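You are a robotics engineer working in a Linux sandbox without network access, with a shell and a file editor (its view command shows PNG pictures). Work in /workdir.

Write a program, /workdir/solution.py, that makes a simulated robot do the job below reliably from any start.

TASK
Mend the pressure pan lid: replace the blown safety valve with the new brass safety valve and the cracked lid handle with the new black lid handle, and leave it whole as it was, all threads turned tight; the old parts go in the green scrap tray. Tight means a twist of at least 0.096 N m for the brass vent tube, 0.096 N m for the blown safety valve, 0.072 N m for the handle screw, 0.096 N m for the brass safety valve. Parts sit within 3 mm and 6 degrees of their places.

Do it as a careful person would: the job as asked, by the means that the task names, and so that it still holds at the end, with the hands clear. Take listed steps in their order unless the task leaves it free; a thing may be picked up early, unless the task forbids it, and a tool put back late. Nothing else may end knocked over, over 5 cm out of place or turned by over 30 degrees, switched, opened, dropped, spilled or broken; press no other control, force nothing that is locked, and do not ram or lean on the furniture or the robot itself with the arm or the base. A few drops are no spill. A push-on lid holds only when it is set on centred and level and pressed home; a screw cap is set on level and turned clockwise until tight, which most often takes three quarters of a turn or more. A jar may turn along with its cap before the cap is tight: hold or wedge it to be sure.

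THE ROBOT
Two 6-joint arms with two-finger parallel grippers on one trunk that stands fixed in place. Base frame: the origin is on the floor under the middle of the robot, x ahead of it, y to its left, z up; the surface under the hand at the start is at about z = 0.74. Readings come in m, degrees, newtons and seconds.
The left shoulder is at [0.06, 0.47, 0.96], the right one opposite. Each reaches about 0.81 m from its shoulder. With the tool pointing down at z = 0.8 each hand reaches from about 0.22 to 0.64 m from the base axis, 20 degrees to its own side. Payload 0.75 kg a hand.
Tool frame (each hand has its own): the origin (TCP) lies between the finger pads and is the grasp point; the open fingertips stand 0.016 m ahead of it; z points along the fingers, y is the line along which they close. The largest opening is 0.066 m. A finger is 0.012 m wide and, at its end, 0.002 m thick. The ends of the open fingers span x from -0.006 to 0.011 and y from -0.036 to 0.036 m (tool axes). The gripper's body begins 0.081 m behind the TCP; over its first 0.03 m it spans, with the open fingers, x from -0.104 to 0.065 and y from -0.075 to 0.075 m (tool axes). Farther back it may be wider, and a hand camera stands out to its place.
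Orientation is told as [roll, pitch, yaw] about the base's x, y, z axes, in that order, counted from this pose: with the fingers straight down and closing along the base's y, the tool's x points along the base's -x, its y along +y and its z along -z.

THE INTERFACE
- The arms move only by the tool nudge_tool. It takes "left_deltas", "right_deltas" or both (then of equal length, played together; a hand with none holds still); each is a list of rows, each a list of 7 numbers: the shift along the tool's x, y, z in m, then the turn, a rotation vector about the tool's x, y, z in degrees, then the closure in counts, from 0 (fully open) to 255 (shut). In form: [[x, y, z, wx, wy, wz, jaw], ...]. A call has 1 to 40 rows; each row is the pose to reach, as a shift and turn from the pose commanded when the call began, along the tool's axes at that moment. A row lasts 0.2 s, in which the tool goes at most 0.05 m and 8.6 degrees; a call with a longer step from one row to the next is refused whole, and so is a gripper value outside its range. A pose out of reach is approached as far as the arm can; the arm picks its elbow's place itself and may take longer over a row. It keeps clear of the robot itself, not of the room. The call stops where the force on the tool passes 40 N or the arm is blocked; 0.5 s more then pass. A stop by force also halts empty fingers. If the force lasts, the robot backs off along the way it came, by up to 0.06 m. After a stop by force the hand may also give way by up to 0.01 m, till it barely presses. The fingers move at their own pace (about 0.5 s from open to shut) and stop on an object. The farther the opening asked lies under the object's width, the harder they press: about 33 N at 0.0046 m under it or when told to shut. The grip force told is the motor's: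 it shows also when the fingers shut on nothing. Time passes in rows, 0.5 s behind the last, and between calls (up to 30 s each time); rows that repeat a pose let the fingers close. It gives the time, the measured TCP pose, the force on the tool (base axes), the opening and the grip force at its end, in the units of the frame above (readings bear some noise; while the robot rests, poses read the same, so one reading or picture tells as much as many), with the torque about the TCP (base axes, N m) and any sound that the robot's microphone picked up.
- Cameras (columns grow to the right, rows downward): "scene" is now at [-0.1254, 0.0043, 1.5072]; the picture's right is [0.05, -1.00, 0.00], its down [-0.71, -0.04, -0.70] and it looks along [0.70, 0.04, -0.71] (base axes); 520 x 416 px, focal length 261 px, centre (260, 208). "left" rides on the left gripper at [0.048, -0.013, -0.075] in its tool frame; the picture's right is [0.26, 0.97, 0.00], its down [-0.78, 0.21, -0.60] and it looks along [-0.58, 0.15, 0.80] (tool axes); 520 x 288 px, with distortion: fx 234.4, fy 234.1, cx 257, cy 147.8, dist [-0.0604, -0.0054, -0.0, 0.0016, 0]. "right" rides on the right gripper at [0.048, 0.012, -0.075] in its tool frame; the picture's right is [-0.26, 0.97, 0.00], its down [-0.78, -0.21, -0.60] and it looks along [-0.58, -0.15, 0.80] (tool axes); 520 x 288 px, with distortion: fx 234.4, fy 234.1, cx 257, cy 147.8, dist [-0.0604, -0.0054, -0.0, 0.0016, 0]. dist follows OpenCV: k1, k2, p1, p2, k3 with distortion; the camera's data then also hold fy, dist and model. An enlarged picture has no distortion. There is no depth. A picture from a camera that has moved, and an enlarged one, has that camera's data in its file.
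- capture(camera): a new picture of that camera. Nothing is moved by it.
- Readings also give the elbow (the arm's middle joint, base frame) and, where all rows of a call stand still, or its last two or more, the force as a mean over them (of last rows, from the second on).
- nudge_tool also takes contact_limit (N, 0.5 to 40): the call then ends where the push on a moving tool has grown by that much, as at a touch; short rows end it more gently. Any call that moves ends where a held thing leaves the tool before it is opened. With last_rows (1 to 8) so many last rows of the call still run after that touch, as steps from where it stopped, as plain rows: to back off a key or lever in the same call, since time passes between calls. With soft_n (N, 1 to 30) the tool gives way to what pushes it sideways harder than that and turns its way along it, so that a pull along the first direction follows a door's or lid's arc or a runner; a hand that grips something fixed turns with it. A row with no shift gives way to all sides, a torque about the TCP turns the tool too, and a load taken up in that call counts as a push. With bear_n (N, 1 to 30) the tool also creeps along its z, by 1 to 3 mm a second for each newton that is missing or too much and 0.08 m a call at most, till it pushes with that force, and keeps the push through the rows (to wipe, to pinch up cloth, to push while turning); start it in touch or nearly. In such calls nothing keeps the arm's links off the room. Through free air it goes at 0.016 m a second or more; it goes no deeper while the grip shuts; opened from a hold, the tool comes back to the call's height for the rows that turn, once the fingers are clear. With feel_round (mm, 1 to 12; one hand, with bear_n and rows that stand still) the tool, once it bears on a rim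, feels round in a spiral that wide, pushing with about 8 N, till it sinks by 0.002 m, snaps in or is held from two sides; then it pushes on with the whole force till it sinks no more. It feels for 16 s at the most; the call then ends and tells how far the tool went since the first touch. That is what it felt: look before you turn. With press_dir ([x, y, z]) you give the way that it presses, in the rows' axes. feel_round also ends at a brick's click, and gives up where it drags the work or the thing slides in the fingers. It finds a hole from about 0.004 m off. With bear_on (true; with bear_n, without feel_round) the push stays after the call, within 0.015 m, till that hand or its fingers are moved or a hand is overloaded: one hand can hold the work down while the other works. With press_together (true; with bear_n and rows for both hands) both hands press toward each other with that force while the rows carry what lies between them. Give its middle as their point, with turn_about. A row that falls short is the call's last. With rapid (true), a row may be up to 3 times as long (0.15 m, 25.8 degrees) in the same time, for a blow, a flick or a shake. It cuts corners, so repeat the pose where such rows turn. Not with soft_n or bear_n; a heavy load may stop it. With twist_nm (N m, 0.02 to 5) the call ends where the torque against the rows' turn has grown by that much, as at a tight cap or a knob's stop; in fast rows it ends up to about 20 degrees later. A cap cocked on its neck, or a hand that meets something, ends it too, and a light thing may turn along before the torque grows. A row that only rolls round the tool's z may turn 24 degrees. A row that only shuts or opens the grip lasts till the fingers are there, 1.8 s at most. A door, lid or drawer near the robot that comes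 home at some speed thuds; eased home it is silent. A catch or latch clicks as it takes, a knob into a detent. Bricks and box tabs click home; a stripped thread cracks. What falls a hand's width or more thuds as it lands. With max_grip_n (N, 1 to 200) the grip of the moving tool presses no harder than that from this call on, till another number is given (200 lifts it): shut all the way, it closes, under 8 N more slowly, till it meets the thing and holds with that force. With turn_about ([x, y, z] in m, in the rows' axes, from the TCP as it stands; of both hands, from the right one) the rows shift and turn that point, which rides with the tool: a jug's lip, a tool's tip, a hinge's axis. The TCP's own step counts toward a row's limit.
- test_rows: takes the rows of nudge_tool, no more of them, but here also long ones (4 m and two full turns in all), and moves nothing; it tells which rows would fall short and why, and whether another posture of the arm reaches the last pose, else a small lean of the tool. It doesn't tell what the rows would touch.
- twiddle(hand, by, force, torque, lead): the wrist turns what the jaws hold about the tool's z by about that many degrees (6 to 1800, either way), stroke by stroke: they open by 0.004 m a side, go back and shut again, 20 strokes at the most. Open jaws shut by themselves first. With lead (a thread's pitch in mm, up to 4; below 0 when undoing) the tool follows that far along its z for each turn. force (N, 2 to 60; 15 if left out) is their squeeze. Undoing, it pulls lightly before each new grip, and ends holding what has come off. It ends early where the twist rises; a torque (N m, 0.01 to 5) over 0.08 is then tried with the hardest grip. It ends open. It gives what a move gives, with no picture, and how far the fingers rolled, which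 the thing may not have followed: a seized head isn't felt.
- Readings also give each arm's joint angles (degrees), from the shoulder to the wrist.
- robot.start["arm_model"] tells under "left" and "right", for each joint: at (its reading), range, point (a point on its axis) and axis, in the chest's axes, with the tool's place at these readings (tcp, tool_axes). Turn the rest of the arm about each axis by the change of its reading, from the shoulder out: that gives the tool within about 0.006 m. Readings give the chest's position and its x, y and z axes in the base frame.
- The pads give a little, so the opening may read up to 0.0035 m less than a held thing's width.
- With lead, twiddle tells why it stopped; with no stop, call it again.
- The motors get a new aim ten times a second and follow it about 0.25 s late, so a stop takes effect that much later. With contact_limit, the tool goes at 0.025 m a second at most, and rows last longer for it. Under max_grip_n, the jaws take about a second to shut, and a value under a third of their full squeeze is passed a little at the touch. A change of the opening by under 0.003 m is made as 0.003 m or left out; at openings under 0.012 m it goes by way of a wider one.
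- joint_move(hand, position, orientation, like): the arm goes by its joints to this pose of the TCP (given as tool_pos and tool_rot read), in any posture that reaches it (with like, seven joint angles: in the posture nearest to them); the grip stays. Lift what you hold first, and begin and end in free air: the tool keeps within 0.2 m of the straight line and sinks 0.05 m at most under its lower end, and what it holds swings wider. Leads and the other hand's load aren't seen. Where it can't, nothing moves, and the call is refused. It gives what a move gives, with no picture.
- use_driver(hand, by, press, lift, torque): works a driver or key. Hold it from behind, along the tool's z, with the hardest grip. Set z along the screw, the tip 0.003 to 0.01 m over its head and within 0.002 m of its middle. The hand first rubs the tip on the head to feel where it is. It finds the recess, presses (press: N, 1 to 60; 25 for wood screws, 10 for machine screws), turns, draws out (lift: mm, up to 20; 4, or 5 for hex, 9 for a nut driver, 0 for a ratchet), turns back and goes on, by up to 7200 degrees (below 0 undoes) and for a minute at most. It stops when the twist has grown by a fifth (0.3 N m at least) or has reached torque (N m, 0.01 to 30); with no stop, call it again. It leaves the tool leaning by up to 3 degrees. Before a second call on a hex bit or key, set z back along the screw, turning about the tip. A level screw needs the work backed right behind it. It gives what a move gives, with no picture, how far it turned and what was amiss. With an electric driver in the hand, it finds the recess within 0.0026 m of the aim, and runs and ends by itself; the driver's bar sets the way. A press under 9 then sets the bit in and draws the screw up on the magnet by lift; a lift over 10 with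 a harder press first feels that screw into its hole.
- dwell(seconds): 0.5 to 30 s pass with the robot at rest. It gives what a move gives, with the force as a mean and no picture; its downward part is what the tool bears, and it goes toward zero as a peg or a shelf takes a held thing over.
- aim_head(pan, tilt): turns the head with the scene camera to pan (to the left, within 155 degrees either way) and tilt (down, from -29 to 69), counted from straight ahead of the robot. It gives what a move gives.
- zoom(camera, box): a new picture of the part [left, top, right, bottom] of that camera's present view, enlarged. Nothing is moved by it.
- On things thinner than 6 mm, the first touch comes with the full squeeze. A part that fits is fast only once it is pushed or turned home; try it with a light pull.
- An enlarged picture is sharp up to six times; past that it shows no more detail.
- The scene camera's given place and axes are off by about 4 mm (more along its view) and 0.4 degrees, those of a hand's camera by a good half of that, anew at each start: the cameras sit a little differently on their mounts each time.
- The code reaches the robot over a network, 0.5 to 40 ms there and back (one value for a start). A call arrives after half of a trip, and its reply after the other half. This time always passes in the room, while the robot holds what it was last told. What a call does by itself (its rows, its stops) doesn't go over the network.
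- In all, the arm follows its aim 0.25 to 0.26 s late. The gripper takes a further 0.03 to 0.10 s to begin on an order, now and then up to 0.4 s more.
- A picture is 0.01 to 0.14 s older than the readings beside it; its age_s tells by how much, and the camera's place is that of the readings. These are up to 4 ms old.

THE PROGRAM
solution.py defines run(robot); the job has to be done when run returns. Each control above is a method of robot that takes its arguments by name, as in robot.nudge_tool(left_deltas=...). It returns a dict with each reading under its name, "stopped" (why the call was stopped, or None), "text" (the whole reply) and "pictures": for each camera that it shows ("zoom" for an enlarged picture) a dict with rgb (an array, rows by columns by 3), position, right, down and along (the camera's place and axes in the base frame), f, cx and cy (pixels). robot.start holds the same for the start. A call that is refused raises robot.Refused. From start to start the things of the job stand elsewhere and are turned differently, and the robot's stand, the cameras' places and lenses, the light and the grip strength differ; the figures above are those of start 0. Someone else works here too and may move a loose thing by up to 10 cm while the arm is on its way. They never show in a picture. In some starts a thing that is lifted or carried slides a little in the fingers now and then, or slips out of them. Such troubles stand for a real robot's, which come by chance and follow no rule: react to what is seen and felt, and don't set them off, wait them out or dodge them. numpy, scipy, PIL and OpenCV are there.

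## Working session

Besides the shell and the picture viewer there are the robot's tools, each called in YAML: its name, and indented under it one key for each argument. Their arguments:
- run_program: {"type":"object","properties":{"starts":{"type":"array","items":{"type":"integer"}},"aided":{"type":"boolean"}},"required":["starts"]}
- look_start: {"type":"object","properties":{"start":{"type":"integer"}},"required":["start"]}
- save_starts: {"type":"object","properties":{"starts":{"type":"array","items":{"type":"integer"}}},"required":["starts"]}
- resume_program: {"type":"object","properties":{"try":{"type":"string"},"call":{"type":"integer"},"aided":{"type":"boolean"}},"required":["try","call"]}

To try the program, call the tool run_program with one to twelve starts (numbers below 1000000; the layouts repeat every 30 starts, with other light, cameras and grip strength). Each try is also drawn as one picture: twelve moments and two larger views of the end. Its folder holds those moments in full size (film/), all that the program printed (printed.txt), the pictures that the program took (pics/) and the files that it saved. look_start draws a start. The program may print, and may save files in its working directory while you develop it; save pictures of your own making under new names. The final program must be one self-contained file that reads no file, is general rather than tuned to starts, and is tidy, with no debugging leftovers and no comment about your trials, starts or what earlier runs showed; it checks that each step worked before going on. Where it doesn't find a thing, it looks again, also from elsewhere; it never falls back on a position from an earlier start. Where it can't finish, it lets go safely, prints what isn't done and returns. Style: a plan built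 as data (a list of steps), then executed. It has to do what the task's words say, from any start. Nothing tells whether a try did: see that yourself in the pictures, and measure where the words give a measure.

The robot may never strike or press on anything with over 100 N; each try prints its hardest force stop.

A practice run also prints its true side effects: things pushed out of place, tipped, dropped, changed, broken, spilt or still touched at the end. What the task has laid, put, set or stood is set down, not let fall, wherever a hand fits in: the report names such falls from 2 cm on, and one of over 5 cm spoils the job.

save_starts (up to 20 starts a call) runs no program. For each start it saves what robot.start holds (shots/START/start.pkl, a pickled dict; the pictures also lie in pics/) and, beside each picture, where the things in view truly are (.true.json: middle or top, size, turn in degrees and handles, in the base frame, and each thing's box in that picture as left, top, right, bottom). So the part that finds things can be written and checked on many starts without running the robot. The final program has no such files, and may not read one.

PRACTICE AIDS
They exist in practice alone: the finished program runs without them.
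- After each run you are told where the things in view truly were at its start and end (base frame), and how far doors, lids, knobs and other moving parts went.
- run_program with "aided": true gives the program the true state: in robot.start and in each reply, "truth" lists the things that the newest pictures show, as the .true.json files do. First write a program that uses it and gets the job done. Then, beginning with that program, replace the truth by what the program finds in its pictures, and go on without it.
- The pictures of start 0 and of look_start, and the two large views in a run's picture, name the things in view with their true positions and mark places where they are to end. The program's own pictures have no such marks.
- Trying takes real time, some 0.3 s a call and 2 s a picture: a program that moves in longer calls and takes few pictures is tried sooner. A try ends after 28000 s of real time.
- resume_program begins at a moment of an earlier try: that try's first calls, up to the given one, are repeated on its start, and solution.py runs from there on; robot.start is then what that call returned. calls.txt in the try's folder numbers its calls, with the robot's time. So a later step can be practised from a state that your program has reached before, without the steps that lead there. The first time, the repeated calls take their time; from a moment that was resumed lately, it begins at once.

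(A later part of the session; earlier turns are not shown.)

```bash
cat /tmp/bash_jobs.1000/ca12dd235178/stdout | tail -50; cat /tmp/bash_jobs.1000/ca12dd235178/stderr | tail; echo ---; tail -30 /tmp/w/o1; echo ---; tail -30 /tmp/w/o2
```

```text
0 drag [-50.  30.] -8   inners 0/0  outers 0/7  guardg 0/1  crackedh 1/5  blownv 4/38  newv 0/0  newh 1/1  guardg 0/0  inners 0/0  outers 1/0 sim 1251 cpu 39
1 drag [-50.  50.] -8   inners 0/0  outers 0/7  guardg 0/1  crackedh 0/5  blownv 3/38  newv 0/0  newh 1/1  guardg 0/0  inners 0/0  outers 1/0 sim 1309 cpu 44
2 drag [-20.  30.] -8   inners 0/0  outers 0/7  guardg 0/1  crackedh 0/5  blownv 3/38  newv 0/8  newh 1/1  guardg 1/0  inners 0/0  outers 1/0 sim 1296 cpu 37
3 drag [-80.  40.] -16   inners 0/0  outers 1/15  guardg 0/1  crackedh 0/2  blownv 2/30  newv 1/0  newv 10/45  newh 0/1  guardg 0/0  inners 0/0  outers 2/7 sim 1259 cpu 48
4 drag [-30.  60.] 8   inners 0/0  outers 0/7  guardg 0/7  crackedh 1/5  blownv 2/30  newv 7/38  newh 1/1  guardg 0/8  inners 0/0  outers 1/0 sim 1308 cpu 103
5 drag [0. 0.] 0   inners 0/0  outers 0/7  guardg 0/0  crackedh 1/18  blownv 0/1  blownv 0/0  newv 1/8  newh 1/1  guardg 0/0  inners 0/0  outers 1/0 sim 1257 cpu 39
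6 drag [-60.  50.] -8   inners 0/0  outers 0/7  guardg 0/1  crackedh 0/5  blownv 2/30  newv 0/8  newh 1/1  guardg 1/0  inners 0/0  outers 1/0 sim 1303 cpu 45
7 drag [-30.  50.] -8   inners 0/0  outers 0/7  guardg 0/1  crackedh 0/5  blownv 1/22  newv 0/0  newh 1/1  guardg 1/0  inners 0/0  outers 1/0 sim 1302 cpu 51
8 drag [0. 0.] 0   inners 0/0  outers 1/15  guardg 0/1  crackedh 0/12  crackedh 1/2  blownv 0/1  blownv 0/0  newv 3/30  newv 14/53  newh 0/1  guardg 0/0  inners 0/0  outers 2/7 sim 1290 cpu 121
9 drag [-80.   0.] -16   inners 0/0  outers 1/15  guardg 0/1  crackedh 1/10  blownv 0/1  blownv 0/8  newv 7/53  newv 0/0  newh 0/1  guardg 0/0  inners 0/0  outers 1/0 sim 1320 cpu 60
10 drag [-100.   30.] -8   inners 0/0  outers 0/7  guardg 0/1  crackedh 1/5  blownv 4/38  newv 1/8  newh 1/1  guardg 0/0  inners 0/0  outers 1/0 sim 1286 cpu 36
11 drag [-40.  20.] -8   inners 0/0  outers 0/7  guardg 0/1  crackedh 0/2  blownv 0/7  blownv 0/8  newv 0/0  newh 1/1  guardg 0/0  inners 0/0  outers 1/0 sim 1314 cpu 48
12 drag [-30.  50.] 8   inners 0/0  outers 0/7  guardg 1/1  crackedh 1/10  blownv 1/15  blownv 1/15  newv 0/0  newh 1/1  guardg 1/0  inners 0/0  outers 1/0 sim 1316 cpu 81
13 drag [-20.  20.] -8   inners 0/0  outers 0/7  guardg 0/1  crackedh 0/5  blownv 1/22  newv 0/8  newh 1/1  guardg 0/0  inners 0/0  outers 1/0 sim 1285 cpu 37
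14 drag [0. 0.] 0   inners 0/0  outers 0/7  guardg 0/1  crackedh 1/18  blownv 0/1  blownv 0/0  newv 0/0  newh 1/1  guardg 0/0  inners 0/0  outers 1/0 sim 1274 cpu 39
15 drag [0. 0.] 0   inners 0/0  outers 0/7  guardg 0/7  crackedh 1/18  blownv 0/0  blownv 0/0  newv 0/8  newh 1/1  guardg 0/8  inners 0/0  outers 1/0 sim 1268 cpu 38
16 drag [-30.  10.] -16   inners 0/0  outers 0/7  guardg 0/1  crackedh 0/2  blownv 1/8  blownv 0/7  newv 0/0  newh 1/1  guardg 0/0  inners 0/0  outers 1/0 sim 1297 cpu 46
17 drag [-20.  20.] -8   inners 0/0  outers 0/7  guardg 0/1  crackedh 1/5  blownv 2/30Setback in 'stand the new valve in its hole': no hand finds a way to take the new valve there
Setback in 'stand the new valve in its hole': no hand finds a way to take the new valve there
Setback in 'stand the new valve in its hole': no hand finds a way to take the new valve there
Setback in 'stand the new valve in its hole': no hand finds a way to take the new valve there
Setback in 'stand the new valve in its hole': no hand finds a way to take the new valve there
Setback in 'stand the new valve in its hole': no hand finds a way to take the new valve there
FAILED stand the new valve in its hole
 sim 694 cpu 134
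18 drag [-10.  20.] -8   inners 0/0  outers 0/7  guardg 0/0  crackedh 0/5  blownv 2/30  newv 1/0  newv 11/46  newh 1/1  guardg 1/0  inners 0/0  outers 1/0 sim 1316 cpu 71
19 drag [-80.  20.] -8   inners 0/0  outers 1/15  guardg 0/1  crackedh 1/5  blownv 2/30  newv 0/0  newh 1/1  guardg 0/0  inners 0/0  outers 1/0 sim 1256 cpu 45
---
0 drag [-50.  30.] -8   inners 0/0  outers 0/7  guardg 0/1  crackedh 1/5  blownv 4/38  newv 0/0  newh 1/1  guardg 0/0  inners 0/0  outers 1/0 sim 1251 cpu 39
1 drag [-50.  50.] -8   inners 0/0  outers 0/7  guardg 0/1  crackedh 0/5  blownv 3/38  newv 0/0  newh 1/1  guardg 0/0  inners 0/0  outers 1/0 sim 1309 cpu 44
2 drag [-20.  30.] -8   inners 0/0  outers 0/7  guardg 0/1  crackedh 0/5  blownv 3/38  newv 0/8  newh 1/1  guardg 1/0  inners 0/0  outers 1/0 sim 1296 cpu 37
3 drag [-80.  40.] -16   inners 0/0  outers 1/15  guardg 0/1  crackedh 0/2  blownv 2/30  newv 1/0  newv 10/45  newh 0/1  guardg 0/0  inners 0/0  outers 2/7 sim 1259 cpu 48
4 drag [-30.  60.] 8   inners 0/0  outers 0/7  guardg 0/7  crackedh 1/5  blownv 2/30  newv 7/38  newh 1/1  guardg 0/8  inners 0/0  outers 1/0 sim 1308 cpu 103
5 drag [0. 0.] 0   inners 0/0  outers 0/7  guardg 0/0  crackedh 1/18  blownv 0/1  blownv 0/0  newv 1/8  newh 1/1  guardg 0/0  inners 0/0  outers 1/0 sim 1257 cpu 39
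6 drag [-60.  50.] -8   inners 0/0  outers 0/7  guardg 0/1  crackedh 0/5  blownv 2/30  newv 0/8  newh 1/1  guardg 1/0  inners 0/0  outers 1/0 sim 1303 cpu 45
7 drag [-30.  50.] -8   inners 0/0  outers 0/7  guardg 0/1  crackedh 0/5  blownv 1/22  newv 0/0  newh 1/1  guardg 1/0  inners 0/0  outers 1/0 sim 1302 cpu 51
8 drag [0. 0.] 0   inners 0/0  outers 1/15  guardg 0/1  crackedh 0/12  crackedh 1/2  blownv 0/1  blownv 0/0  newv 3/30  newv 14/53  newh 0/1  guardg 0/0  inners 0/0  outers 2/7 sim 1290 cpu 121
9 drag [-80.   0.] -16   inners 0/0  outers 1/15  guardg 0/1  crackedh 1/10  blownv 0/1  blownv 0/8  newv 7/53  newv 0/0  newh 0/1  guardg 0/0  inners 0/0  outers 1/0 sim 1320 cpu 60
---
10 drag [-100.   30.] -8   inners 0/0  outers 0/7  guardg 0/1  crackedh 1/5  blownv 4/38  newv 1/8  newh 1/1  guardg 0/0  inners 0/0  outers 1/0 sim 1286 cpu 36
11 drag [-40.  20.] -8   inners 0/0  outers 0/7  guardg 0/1  crackedh 0/2  blownv 0/7  blownv 0/8  newv 0/0  newh 1/1  guardg 0/0  inners 0/0  outers 1/0 sim 1314 cpu 48
12 drag [-30.  50.] 8   inners 0/0  outers 0/7  guardg 1/1  crackedh 1/10  blownv 1/15  blownv 1/15  newv 0/0  newh 1/1  guardg 1/0  inners 0/0  outers 1/0 sim 1316 cpu 81
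13 drag [-20.  20.] -8   inners 0/0  outers 0/7  guardg 0/1  crackedh 0/5  blownv 1/22  newv 0/8  newh 1/1  guardg 0/0  inners 0/0  outers 1/0 sim 1285 cpu 37
14 drag [0. 0.] 0   inners 0/0  outers 0/7  guardg 0/1  crackedh 1/18  blownv 0/1  blownv 0/0  newv 0/0  newh 1/1  guardg 0/0  inners 0/0  outers 1/0 sim 1274 cpu 39
15 drag [0. 0.] 0   inners 0/0  outers 0/7  guardg 0/7  crackedh 1/18  blownv 0/0  blownv 0/0  newv 0/8  newh 1/1  guardg 0/8  inners 0/0  outers 1/0 sim 1268 cpu 38
16 drag [-30.  10.] -16   inners 0/0  outers 0/7  guardg 0/1  crackedh 0/2  blownv 1/8  blownv 0/7  newv 0/0  newh 1/1  guardg 0/0  inners 0/0  outers 1/0 sim 1297 cpu 46
17 drag [-20.  20.] -8   inners 0/0  outers 0/7  guardg 0/1  crackedh 1/5  blownv 2/30Setback in 'stand the new valve in its hole': no hand finds a way to take the new valve there
Setback in 'stand the new valve in its hole': no hand finds a way to take the new valve there
Setback in 'stand the new valve in its hole': no hand finds a way to take the new valve there
Setback in 'stand the new valve in its hole': no hand finds a way to take the new valve there
Setback in 'stand the new valve in its hole': no hand finds a way to take the new valve there
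Setback in 'stand the new valve in its hole': no hand finds a way to take the new valve there
FAILED stand the new valve in its hole
 sim 694 cpu 134
18 drag [-10.  20.] -8   inners 0/0  outers 0/7  guardg 0/0  crackedh 0/5  blownv 2/30  newv 1/0  newv 11/46  newh 1/1  guardg 1/0  inners 0/0  outers 1/0 sim 1316 cpu 71
19 drag [-80.  20.] -8   inners 0/0  outers 1/15  guardg 0/1  crackedh 1/5  blownv 2/30  newv 0/0  newh 1/1  guardg 0/0  inners 0/0  outers 1/0 sim 1256 cpu 45
```

```bash
cd /workdir; wc src/*.py exp/dev.py exp/watch.py exp/opt.py tools/mock.py tools/mockdev.py; cat src/10_geom.py src/20_vision.py
```

```text
   208    955   7597 src/10_geom.py
   286   2137  16367 src/20_vision.py
    73    715   4573 src/30_models.py
   398   2361  19739 src/40_arm.py
   141   1010   7071 src/50_things.py
   221   1591  12834 src/60_bench.py
   227   1682  14255 src/65_find.py
   437   2630  22474 src/70_handling.py
   295   1775  14634 src/80_job.py
    63    317   2671 src/90_plan.py
   155    647  10671 exp/dev.py
    51    164   2817 exp/watch.py
     3     39    344 exp/opt.py
    77    272   4577 tools/mock.py
    18     64    836 tools/mockdev.py
  2653  16359 141460 total
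from collections import Counter, namedtuple
from contextlib import suppress
from copy import copy
from itertools import chain, islice, product
from operator import attrgetter

import cv2
import numpy as np
from scipy.linalg import block_diag
from scipy.spatial import ConvexHull
from scipy.spatial.transform import Rotation

MM = 0.001
TABLE = 0.74
UP = np.array([0.0, 0.0, 1.0])
DOWNWARD = np.diag([-1.0, 1.0, -1.0])


# ---------------------------------------------------------------- poses (4 x 4 matrices)

def turn(degrees):
    """Rotation matrix of a rotation vector in degrees."""
    return cv2.Rodrigues(np.radians(np.asarray(degrees, float)))[0]


def turn_of(rot):
    """Rotation vector in degrees of a rotation matrix."""
    axis = np.array([rot[2, 1] - rot[1, 2], rot[0, 2] - rot[2, 0], rot[1, 0] - rot[0, 1]]) / 2
    sine, cosine = np.sqrt(axis @ axis), (np.trace(rot) - 1) / 2
    if sine < 1e-6 and cosine < 0:
        return Rotation.from_matrix(rot).as_rotvec(degrees=True)
    return axis * np.degrees(np.arctan2(sine, cosine) / sine if sine > 0 else 1.0)


def pose(pos=(0, 0, 0), rot=None):
    out = np.eye(4)
    out[:3, 3] = pos
    if rot is not None:
        out[:3, :3] = rot
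    return out


def shift(x=0.0, y=0.0, z=0.0):
    return pose((x, y, z))


def spin(degrees):
    return pose(rot=turn((0, 0, degrees)))


def flat(x, y, z, yaw):
    return pose((x, y, z), turn((0, 0, yaw)))


def inv(a):
    return pose(-a[:3, :3].T @ a[:3, 3], a[:3, :3].T)


def carry(a, points):
    return np.asarray(points, float) @ a[:3, :3].T + a[:3, 3]


def yaw_of(a):
    return float(np.degrees(np.arctan2(a[1, 0], a[0, 0])))


def wrap(degrees, period=360.0):
    return (degrees + period / 2) % period - period / 2


def unit(v):
    v = np.asarray(v, float)
    return v / np.maximum(np.linalg.norm(v, axis=-1, keepdims=True), 1e-12)


def angle_between(a, b):
    return float(np.degrees(np.arccos(np.clip(unit(a) @ unit(b), -1, 1))))


def align(a, b):
    """The least rotation that takes direction a to direction b."""
    axis = np.cross(unit(a), unit(b))
    if np.linalg.norm(axis) < 1e-9:
        axis = np.cross(unit(a), (0.6, 0.8, 0.01))
    return turn(unit(axis) * angle_between(a, b))


def twist(step, about):
    """The motion of a shift (m) and a turn (degrees) about a point."""
    rot = turn(step[3:])
    return pose(about - rot @ about + step[:3], rot)


def twist_of(motion, about):
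    return np.r_[carry(motion, about) - about, turn_of(motion[:3, :3])]


# ---------------------------------------------------------------- shapes (given in mm)

class Solid:
    """A convex body. Its outline counts as an edge, and so does every fold sharper than `fold`.
    One without weight isn't looked for; one that doesn't block is hollow."""

    def __init__(self, points, fold=28.0, weight=1.0, blocks=True):
        self.points = np.asarray(points, float) * MM
        self.weight, self.blocks = weight, blocks
        hull = ConvexHull(self.points)
        face, corner = np.nonzero(hull.neighbors > np.arange(len(hull.neighbors))[:, None])
        other = hull.neighbors[face, corner]
        normals = hull.equations[:, :3]
        bend = np.degrees(np.arccos(np.clip((normals[face] * normals[other]).sum(1), -1, 1)))
        real = bend > 0.05
        face, corner, other = face[real], corner[real], other[real]
        self.starts = self.points[hull.simplices[face, (corner + 1) % 3]]
        self.ends = self.points[hull.simplices[face, (corner + 2) % 3]]
        self.sides = hull.equations[face], hull.equations[other]
        self.sharp = bend[real] > fold
        self.planes = hull.equations[np.unique(hull.equations.round(6), axis=0, return_index=True)[1]]
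        self.middle = (self.points.min(0) + self.points.max(0)) / 2
        self.radius = np.linalg.norm(self.points - self.middle, axis=1).max()

    def moved(self, by):
        other, back = copy(self), inv(by)
        for name in ("points", "starts", "ends", "middle"):
            setattr(other, name, carry(by, getattr(self, name)))
        other.sides, other.planes = [side @ back for side in self.sides], self.planes @ back
        return other

    def edges(self, eye):
        first, second = (side[:, :3] @ eye + side[:, 3] > 0 for side in self.sides)
        seen = (first != second) | (first & self.sharp)
        return self.starts[seen], self.ends[seen]

    def hides(self, eye, points, margin):
        rays = points - eye
        way = unit(rays)
        near = np.linalg.norm(np.cross(way, self.middle - eye), axis=1) < self.radius + abs(margin)
        out = np.zeros(len(points), bool)
        if near.any():
            slope = rays[near] @ self.planes[:, :3].T
            slope[np.abs(slope) < 1e-12] = 1e-12
            at = -(self.planes[:, :3] @ eye + self.planes[:, 3] - margin) / slope
            enter = np.where(slope < 0, at, 0.0).max(1)
            out[near] = enter < np.where(slope > 0, at, 1.0).min(1)
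        return out

    def depth(self, points):
        """How far each point lies outside (at least), or inside where negative."""
        return (points @ self.planes[:, :3].T + self.planes[:, 3]).max(1)


class Ring:
    """A circle drawn on a surface that faces up, such as the rim of a hole."""

    blocks = False

    def __init__(self, x, y, z, radius, weight=1.0):
        self.points = np.array(circle(radius, z, x, y, 64)) * MM
        self.normal, self.weight = UP, weight

    def moved(self, by):
        other = copy(self)
        other.points, other.normal = carry(by, self.points), by[:3, :3] @ self.normal
        return other

    def edges(self, eye):
        keep = slice(None) if (eye - self.points[0]) @ self.normal > 0 else slice(0)
        return self.points[keep], np.roll(self.points, 1, 0)[keep]


def circle(radius, z, x=0.0, y=0.0, n=48):
    return [(x + radius * np.cos(a), y + radius * np.sin(a), z) for a in np.arange(n) * 2 * np.pi / n]


def lathe(profile, x=0.0, y=0.0, n=48, **options):
    return Solid([p for radius, z in profile for p in circle(radius, z, x, y, n)], **options)


def box(x0, x1, half_y, z0, z1, y=0.0, **options):
    return Solid([(x, y + side, z) for x in (x0, x1) for side in (-half_y, half_y) for z in (z0, z1)], **options)


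def rounded(corners, radius, **options):
    """The hull of balls round the given points: only its outline shows."""
    ball = [(radius * np.cos(e) * np.cos(a), radius * np.cos(e) * np.sin(a), radius * np.sin(e))
            for e in np.radians(np.arange(-90, 91, 30)) for a in np.radians(np.arange(0, 360, 30))]
    return Solid((np.array(corners, float)[:, None] + ball).reshape(-1, 3), fold=180.0, **options)


def moved(model, by):
    return [part.moved(by) for part in model]


def samples(model, step):
    """Points along the edges of a model, about a step apart."""
    points = np.vstack([np.linspace(a, b, int(np.linalg.norm(b - a) / step * 2) + 2)
                        for part in model if part.blocks for a, b in zip(part.starts, part.ends)])
    return points[np.unique((points / step).round(), axis=0, return_index=True)[1]]


def clearance(solids, points, most, radii=0.0):
    """How far the points, or balls round them, stay from the solids and the table, up to `most`."""
    least, reach = min(most, (points[:, 2] - radii).min() - TABLE), most + np.max(radii)
    low, high = points.min(0) - reach, points.max(0) + reach
    for solid in solids:
        if (solid.middle + solid.radius > low).all() and (solid.middle - solid.radius < high).all():
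            least = min(least, (solid.depth(points) - radii).min())
    return least


# ---------------------------------------------------------------- pictures and edge fitting

GOOD, FAIR = 0.55, 0.35
score_of, cost_of = attrgetter("score"), attrgetter("cost")


class View:
    """One picture with the pose of its camera in the frame that the models are placed in."""

    def __init__(self, picture, camera=None):
        self.rgb = np.asarray(picture["rgb"])
        self.height, self.width = self.rgb.shape[:2]
        axes = np.array([picture["right"], picture["down"], picture["along"]], float).T
        u, _, v = np.linalg.svd(axes)
        self.camera = pose(picture["position"], u @ v) if camera is None else camera
        self.focal = np.array([picture["f"], picture.get("fy") or picture["f"]], float)
        self.centre = np.array([picture["cx"], picture["cy"]], float)
        dist = picture.get("dist")
        self.dist = np.zeros(5) if dist is None else np.asarray(dist, float)
        self.smooth = cv2.GaussianBlur(self.rgb.astype(np.float32), (0, 0), 0.8)

    @property
    def eye(self):
        return self.camera[:3, 3]

    def bend(self, xy):
        k1, k2, p1, p2, k3 = self.dist
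        x, y = xy[..., 0], xy[..., 1]
        r2 = np.minimum(x * x + y * y, 3.0)
        gain = 1 + r2 * (k1 + r2 * (k2 + r2 * k3))
        return np.stack([x * gain + 2 * p1 * x * y + p2 * (r2 + 2 * x * x),
                         y * gain + p1 * (r2 + 2 * y * y) + 2 * p2 * x * y], -1)

    def project(self, points):
        local = (np.asarray(points, float) - self.eye) @ self.camera[:3, :3]
        return self.bend(local[..., :2] / np.maximum(local[..., 2:], 1e-4)) * self.focal + self.centre

    def rays(self, pixels):
        seen = (np.asarray(pixels, float) - self.centre) / self.focal
        xy = seen.copy()
        for _ in range(8):
            xy += seen - self.bend(xy)
        return np.concatenate([xy, np.ones_like(xy[..., :1])], -1) @ self.camera[:3, :3].T

    def at_height(self, pixels, z):
        rays = self.rays(pixels)
        return self.eye + rays * (z - self.eye[2]) / np.minimum(rays[..., 2:], -1e-6)

    def scale(self, point):
        """Pixels per metre at a point."""
        return self.focal[0] / max((point - self.eye) @ self.camera[:3, 2], 0.01)

    def inside(self, pixels, margin=0.0):
        return ((pixels > margin) & (pixels < np.array([self.width, self.height]) - margin)).all(-1)

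    def from_above(self, middle, half, grain):
        """The same picture as a camera here that looks straight down shows it, round a point."""
        focal, size = (self.eye[2] - middle[2]) / grain, int(2 * half / grain)
        centre = size / 2 + (middle - self.eye)[[1, 0]] / grain
        data = dict(position=self.eye, right=(0, -1, 0), down=(-1, 0, 0), along=-UP, f=focal, cx=centre[0], cy=centre[1])
        grid = np.stack(np.meshgrid(np.arange(size), np.arange(size)), -1) + 0.5
        points = View(dict(data, rgb=self.rgb)).at_height(grid, middle[2])
        return View(dict(data, rgb=self.read(self.rgb, self.project(points))))

    def read(self, image, pixels):
        where = (np.asarray(pixels) - 0.5).astype(np.float32)
        return cv2.remap(image, where[..., 0], where[..., 1], cv2.INTER_LINEAR, borderMode=cv2.BORDER_REPLICATE)


class Outline:
    """Points on those edges of a placed model that a view shows, in the model's frame."""

    def __init__(self, view, model, place, others=(), spacing=4.0, most=700):
        eye = carry(inv(place), view.eye)
        starts, ends, weights = [], [], []
        for part in model:
            if part.weight > 0:
                a, b = part.edges(eye)
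                starts.append(a), ends.append(b), weights.append(np.full(len(a), part.weight))
        starts, ends, weights = (np.concatenate(x) for x in (starts, ends, weights))
        a, b = view.project(carry(place, starts)), view.project(carry(place, ends))
        size = np.array([view.width, view.height])
        outside = (np.maximum(a, b) < 0).any(1) | (np.minimum(a, b) > size).any(1)
        lengths = np.where(outside, 0.0, np.minimum(np.linalg.norm(b - a, axis=1), 2000.0))
        total = np.cumsum(lengths)
        marks = np.arange(0.5, total[-1] if len(total) else 0.0, max(spacing, lengths.sum() / (2 * most)))
        edge = np.searchsorted(total, marks)
        along = (1 - (total[edge] - marks) / lengths[edge])[:, None]
        points = starts[edge] + along * (ends - starts)[edge]
        keep = view.inside(view.project(carry(place, points)), 3)
        keep &= ~hidden(view.eye, carry(place, points), [(model, place)], -0.12 * MM)
        for other, where, margin in others:
            keep &= ~hidden(view.eye, carry(place, points), [(other, where)], margin)
        self.view = view
        self.points, self.weights = points[keep], weights[edge][keep]
        self.tangents = unit((ends - starts)[edge][keep])

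    def in_picture(self, place):
        pixels = self.view.project(carry(place, self.points))
        along = unit(self.view.project(carry(place, self.points + 1e-4 * self.tangents)) - pixels)
        return pixels, along, along[:, ::-1] * (1, -1)

    def evidence(self, place):
        """For each point, how clearly an edge there stands out from the picture's grain."""
        pixels, along, across = self.in_picture(place)
        line = pixels[:, None] + across[:, None] * np.arange(-10, 11)[:, None]
        tone = tone_of(sum(self.view.read(self.view.smooth, line + 1.5 * k * along[:, None]) for k in range(-2, 3)) / 5)
        strength = np.sqrt(((tone[:, 2:] - tone[:, :-2]) ** 2).mean(2))
        return np.clip((strength[:, 8:11].max(1) - 0.012) / (2 * np.median(strength, axis=1) + 0.008) - 0.5, 0, 1)

    def match(self, place, spread):
        """For each point the likeliest edge near it: where it is, its normal and how clear it is."""
        reach = int(np.clip(2.5 * spread, 3, 40)) + 2
        pixels, along, across = self.in_picture(place)
        line = pixels[:, None] + across[:, None] * np.arange(-reach - 1, reach + 2)[:, None]
        colour = sum(self.view.read(self.view.smooth, line + step * along[:, None]) for step in (-1.5, 0, 1.5)) / 3
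        strength, steep = (np.sqrt(((x[:, 2:] - x[:, :-2]) ** 2).mean(2)) for x in (tone_of(colour), colour))
        strength *= self.view.inside(line[:, 1:-1], 1)
        mid, before, after = strength[:, 3:-3], strength[:, 2:-4], strength[:, 4:-2]
        clear = np.clip(mid - 0.025, 0, None) / (mid + 0.06) * (mid >= before) * (mid > after)
        best = (clear * np.exp(-0.5 * (np.arange(3 - reach, reach - 2) / spread) ** 2)).argmax(1)
        rows, top = np.arange(len(pixels)), best + 3
        for _ in range(2):
            top = top - 1 + np.stack([steep[rows, top + k] for k in (-1, 0, 1)]).argmax(0)
        before, mid, after = (steep[rows, top + k] for k in (-1, 0, 1))
        offsets = top - reach + np.clip(0.5 * (after - before) / np.maximum(2 * mid - before - after, 1e-6), -0.5, 0.5)
        return pixels + across * offsets[:, None], across, clear[rows, best]


def tone_of(colour):
    return np.log(colour + 22)


def tinted(colour, tint):
    """Which colours lie within a tint: the ranges of its warmth, its greenness and its brightness."""
    red, green, blue = np.moveaxis(np.log(colour + 8), -1, 0)
    traits = np.stack([red - blue, green - (red + blue) / 2, colour.mean(-1)], -1)
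    return ((traits > np.min(tint, 1)) & (traits < np.max(tint, 1))).all(-1)


def hidden(eye, points, bodies, margin):
    out = np.zeros(len(points), bool)
    for model, place in bodies:
        back = inv(place)
        local_eye, local = carry(back, eye), carry(back, points)
        for part in model:
            if part.blocks and len(points):
                out |= part.hides(local_eye, local, margin)
    return out


Rider = namedtuple("Rider", "model seat expected doubt about")
Fit = namedtuple("Fit", "place score count doubt seats", defaults=(0.0, 0, None, ()))


def doubts(shift_by, turn_by, axes=np.eye(3)):
    """The covariance of a place that is unsure along (m) and round (degrees) three axes."""
    both = np.kron(np.eye(2), axes)
    return both @ np.diag(np.r_[np.broadcast_to(shift_by, 3), np.broadcast_to(turn_by, 3)] ** 2 + 1e-12) @ both.T


def fit(views, model, place, doubt, about=(0, 0, 0), others=(), start=2.0 * MM, expected=None, riders=()):
    """Slide a model onto its edges, and with it the `riders` that have some play on it. `doubt` is how far it
    may stray from `expected`, along and round its own axes at the point `about`; `start` is how far off its
    edges may be at first. The score is the share of the edges that the pictures confirm."""
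    bodies = [Rider(model, place, place if expected is None else expected, doubt, np.asarray(about, float)), *riders]
    seats, slack = [body.seat for body in bodies], np.linalg.cholesky(block_diag(*(body.doubt for body in bodies)))
    for step, share in enumerate((1, 1, 0.7, 0.5, 0.35, 0.25, 0.15, 0.1, 0.05, 0, 0)):
        places = [seats[0]] + [seats[0] @ seat for seat in seats[1:]]
        if step % 4 == 0:
            near = [(body.model, where, 0.0) for body, where in zip(bodies, places)]
            outlines = [(k, Outline(view, body.model or view.model, places[k], [*others, *near[:k], *near[k + 1:]]))
                        for view in views for k, body in enumerate(bodies)]
            outlines = [(k, outline) for k, outline in outlines if len(outline.points) > 3]
        if not outlines:
            return Fit(place)
        rows = []
        for k, outline in outlines:
            view, points = outline.view, carry(places[k], outline.points)
            scale, pixels = view.scale(carry(places[0], about)), view.project(points)
            spread = max(share * start * scale, 1.0, 0.2 * MM * scale)
            goal, across, clear = outline.match(places[k], spread)
            pull = ((view.project(points + 1e-5 * np.eye(3)[:, None]) - pixels) * across).sum(2).T / 1e-5
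            slope = np.zeros((len(points), len(bodies), 2, 3))
            for j in {0, k}:
                lever = points - carry(places[j], bodies[j].about)
                slope[:, j] = np.stack([pull, np.radians(np.cross(lever, pull))], 1) @ places[j][:3, :3]
            worth = min(0.15, 50 / sum(len(other.points) for _, other in outlines if other.view is view))
            rows.append((slope.reshape(len(points), -1), ((goal - pixels) * across).sum(1), clear * outline.weights,
                         outline.weights, np.full(len(points), spread), np.full(len(points), worth)))
        slope, miss, weight, full, spread, worth = (np.concatenate(column) for column in zip(*rows))
        strayed = np.concatenate([twist_of(inv(body.expected) @ seat, body.about) for body, seat in zip(bodies, seats)])
        move, scaled = np.zeros(len(slack)), slope @ slack
        for _ in range(4):
            trust = worth * weight / (spread ** 2 * 0.5 + (miss - slope @ move) ** 2)
            left = np.linalg.inv(scaled.T @ (scaled * trust[:, None]) + np.eye(len(slack)))
            move = slack @ left @ (scaled.T @ (trust * miss) - np.linalg.solve(slack, strayed))
        seats = [seat @ twist(part, body.about) for body, seat, part in zip(bodies, seats, move.reshape(-1, 6))]
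    score = (np.minimum(weight * 2, full) * (np.abs(miss - slope @ move) < 1.2 * spread)).sum() / full.sum()
    return Fit(seats[0], float(score), len(miss), (slack @ left @ slack.T)[:6, :6], seats[1:])


def responses(view, shrink):
    """For eight directions, how clearly an edge runs across each at every pixel of the shrunk picture."""
    small = cv2.resize(tone_of(view.smooth), None, fx=1 / shrink, fy=1 / shrink, interpolation=cv2.INTER_AREA)
    gx, gy = (cv2.Sobel(small, cv2.CV_32F, dx, 1 - dx) / 4 for dx in (1, 0))
    xx, xy, yy = (gx * gx).mean(2), (gx * gy).mean(2), (gy * gy).mean(2)
    strength = np.sqrt(xx + yy)
    clear = np.clip(strength - 0.02, 0, None) / (strength + 0.07)
    maps = []
    for a in np.arange(8) * np.pi / 8:
        share = (xx * np.cos(a) ** 2 + xy * np.sin(2 * a) + yy * np.sin(a) ** 2) / (xx + yy + 1e-9)
        maps.append((clear * (share ** 3 - 0.3)).astype(np.float32))
    return maps


def seek(view, model, places, reach, about=(0, 0, 0), others=(), grain=0.8 * MM, keep=3, level=False, apart=0.0,
         patch=None):
    """Slide the outline of each trial place across the picture by up to `reach`, at its distance or else
    `level`. Gives the best scores with their places, which lie `apart` from each other or stem from different
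    trials. A `patch` is points inside the model and a mask of where the picture has their colour."""
    scale = view.scale(carry(places[0], about))
    shrink = max(1, int(round(grain * scale)))
    span = int(np.ceil(reach * scale / shrink))
    maps = responses(view, shrink)
    if patch:
        maps.append(cv2.resize(patch[1].astype(np.float32), maps[0].shape[::-1], interpolation=cv2.INTER_AREA))
    maps = [np.pad(m, span + 1) for m in maps]
    found, blot = [], max(2, int(apart * scale / shrink))
    for place in places:
        outline = Outline(view, model, place, others, spacing=max(3.0, 1.5 * shrink), most=250)
        if len(outline.points) < 8:
            continue
        pixels, _, across = outline.in_picture(place)
        bins = np.round(np.arctan2(across[:, 1], across[:, 0]) * 8 / np.pi).astype(int) % 8
        marks = list(zip(pixels, bins, outline.weights / outline.weights.sum()))
        if patch:
            inner = view.project(carry(place, patch[0]))
            marks += [(pixel, 8, 0.25 / len(inner)) for pixel in inner[view.inside(inner, 1)]]
        total = np.zeros((2 * span + 1,) * 2, np.float32)
        for pixel, k, weight in marks:
            u, v = (pixel / shrink).astype(int) + 1
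            total += weight * maps[k][v:v + 2 * span + 1, u:u + 2 * span + 1]
        for _ in range(keep if apart or len(places) < 12 else 1):
            v, u = np.unravel_index(total.argmax(), total.shape)
            point = carry(place, about)
            pixel = view.project(point) + (np.array([u, v]) - span) * shrink
            there = (view.at_height(pixel, point[2]) if level
                     else view.eye + view.rays(pixel) * view.focal[0] / view.scale(point))
            found.append((float(total[v, u]), pose(there - point) @ place))
            total[max(v - blot, 0):v + blot + 1, max(u - blot, 0):u + blot + 1] = -1
    best = []
    for score, place in sorted(found, key=lambda f: -f[0]):
        if len(best) < keep and all(np.linalg.norm(carry(place, about) - carry(other, about)) >= apart for _, other in best):
            best.append((score, place))
    return best


def find(views, model, place, doubt, about, others, riders=()):
    """Seek a model as far round a place as the doubt allows, then fit it."""
    spread, whole = np.sqrt(np.diag(doubt)), model + [part for rider in riders for part in moved(rider.model, rider.seat)]
    reach = max(min(3 * spread[:3].max(), 35 * MM), 2 * spread[:3].max(), 3 * MM)
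    shown = views[0].height / views[0].scale(carry(place, about))
    size = min(max(np.abs(part.points - about).max() for part in whole), shown / 2)
    grain = max(reach / 14, np.radians(spread[3:].max()) * size / 12, 0.3 * MM)
    pitch = np.degrees(2.5 * grain / size)
    turns = np.array(list(product(*(range(-steps, steps + 1) for steps in (2.5 * spread[3:] / pitch).astype(int)))))
    turns = turns if len(turns) < 150 else turns[np.count_nonzero(turns, axis=1) < 2]
    trials = [place @ twist(np.r_[0, 0, 0, pitch * steps], about) for steps in turns]
    peaks = [start for _, start in seek(views[0], whole, trials, reach, about, others, grain, keep=2)]
    starts = [(start, 4 * grain) for start in [place] + peaks[:1]] + [(start, 1.7 * grain) for start in peaks]
    return max((fit(views, model, start, doubt, about, others, min(off, 0.15 * size), place, riders) for start, off in starts),
               key=score_of)


def find_any(views, model, place, guesses, about, others, riders=()):
    """`find` with ever wider doubts, till the fit is good. Gives the best fit and which doubt led to it."""
    fits = []
    for doubt in guesses:
        fits.append(find(views, model, place, doubt, about, others, riders))
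        if fits[-1].score > GOOD:
            break
    which = int(np.argmax([seen.score - 0.04 * k for k, seen in enumerate(fits)]))
    return fits[which], which
```

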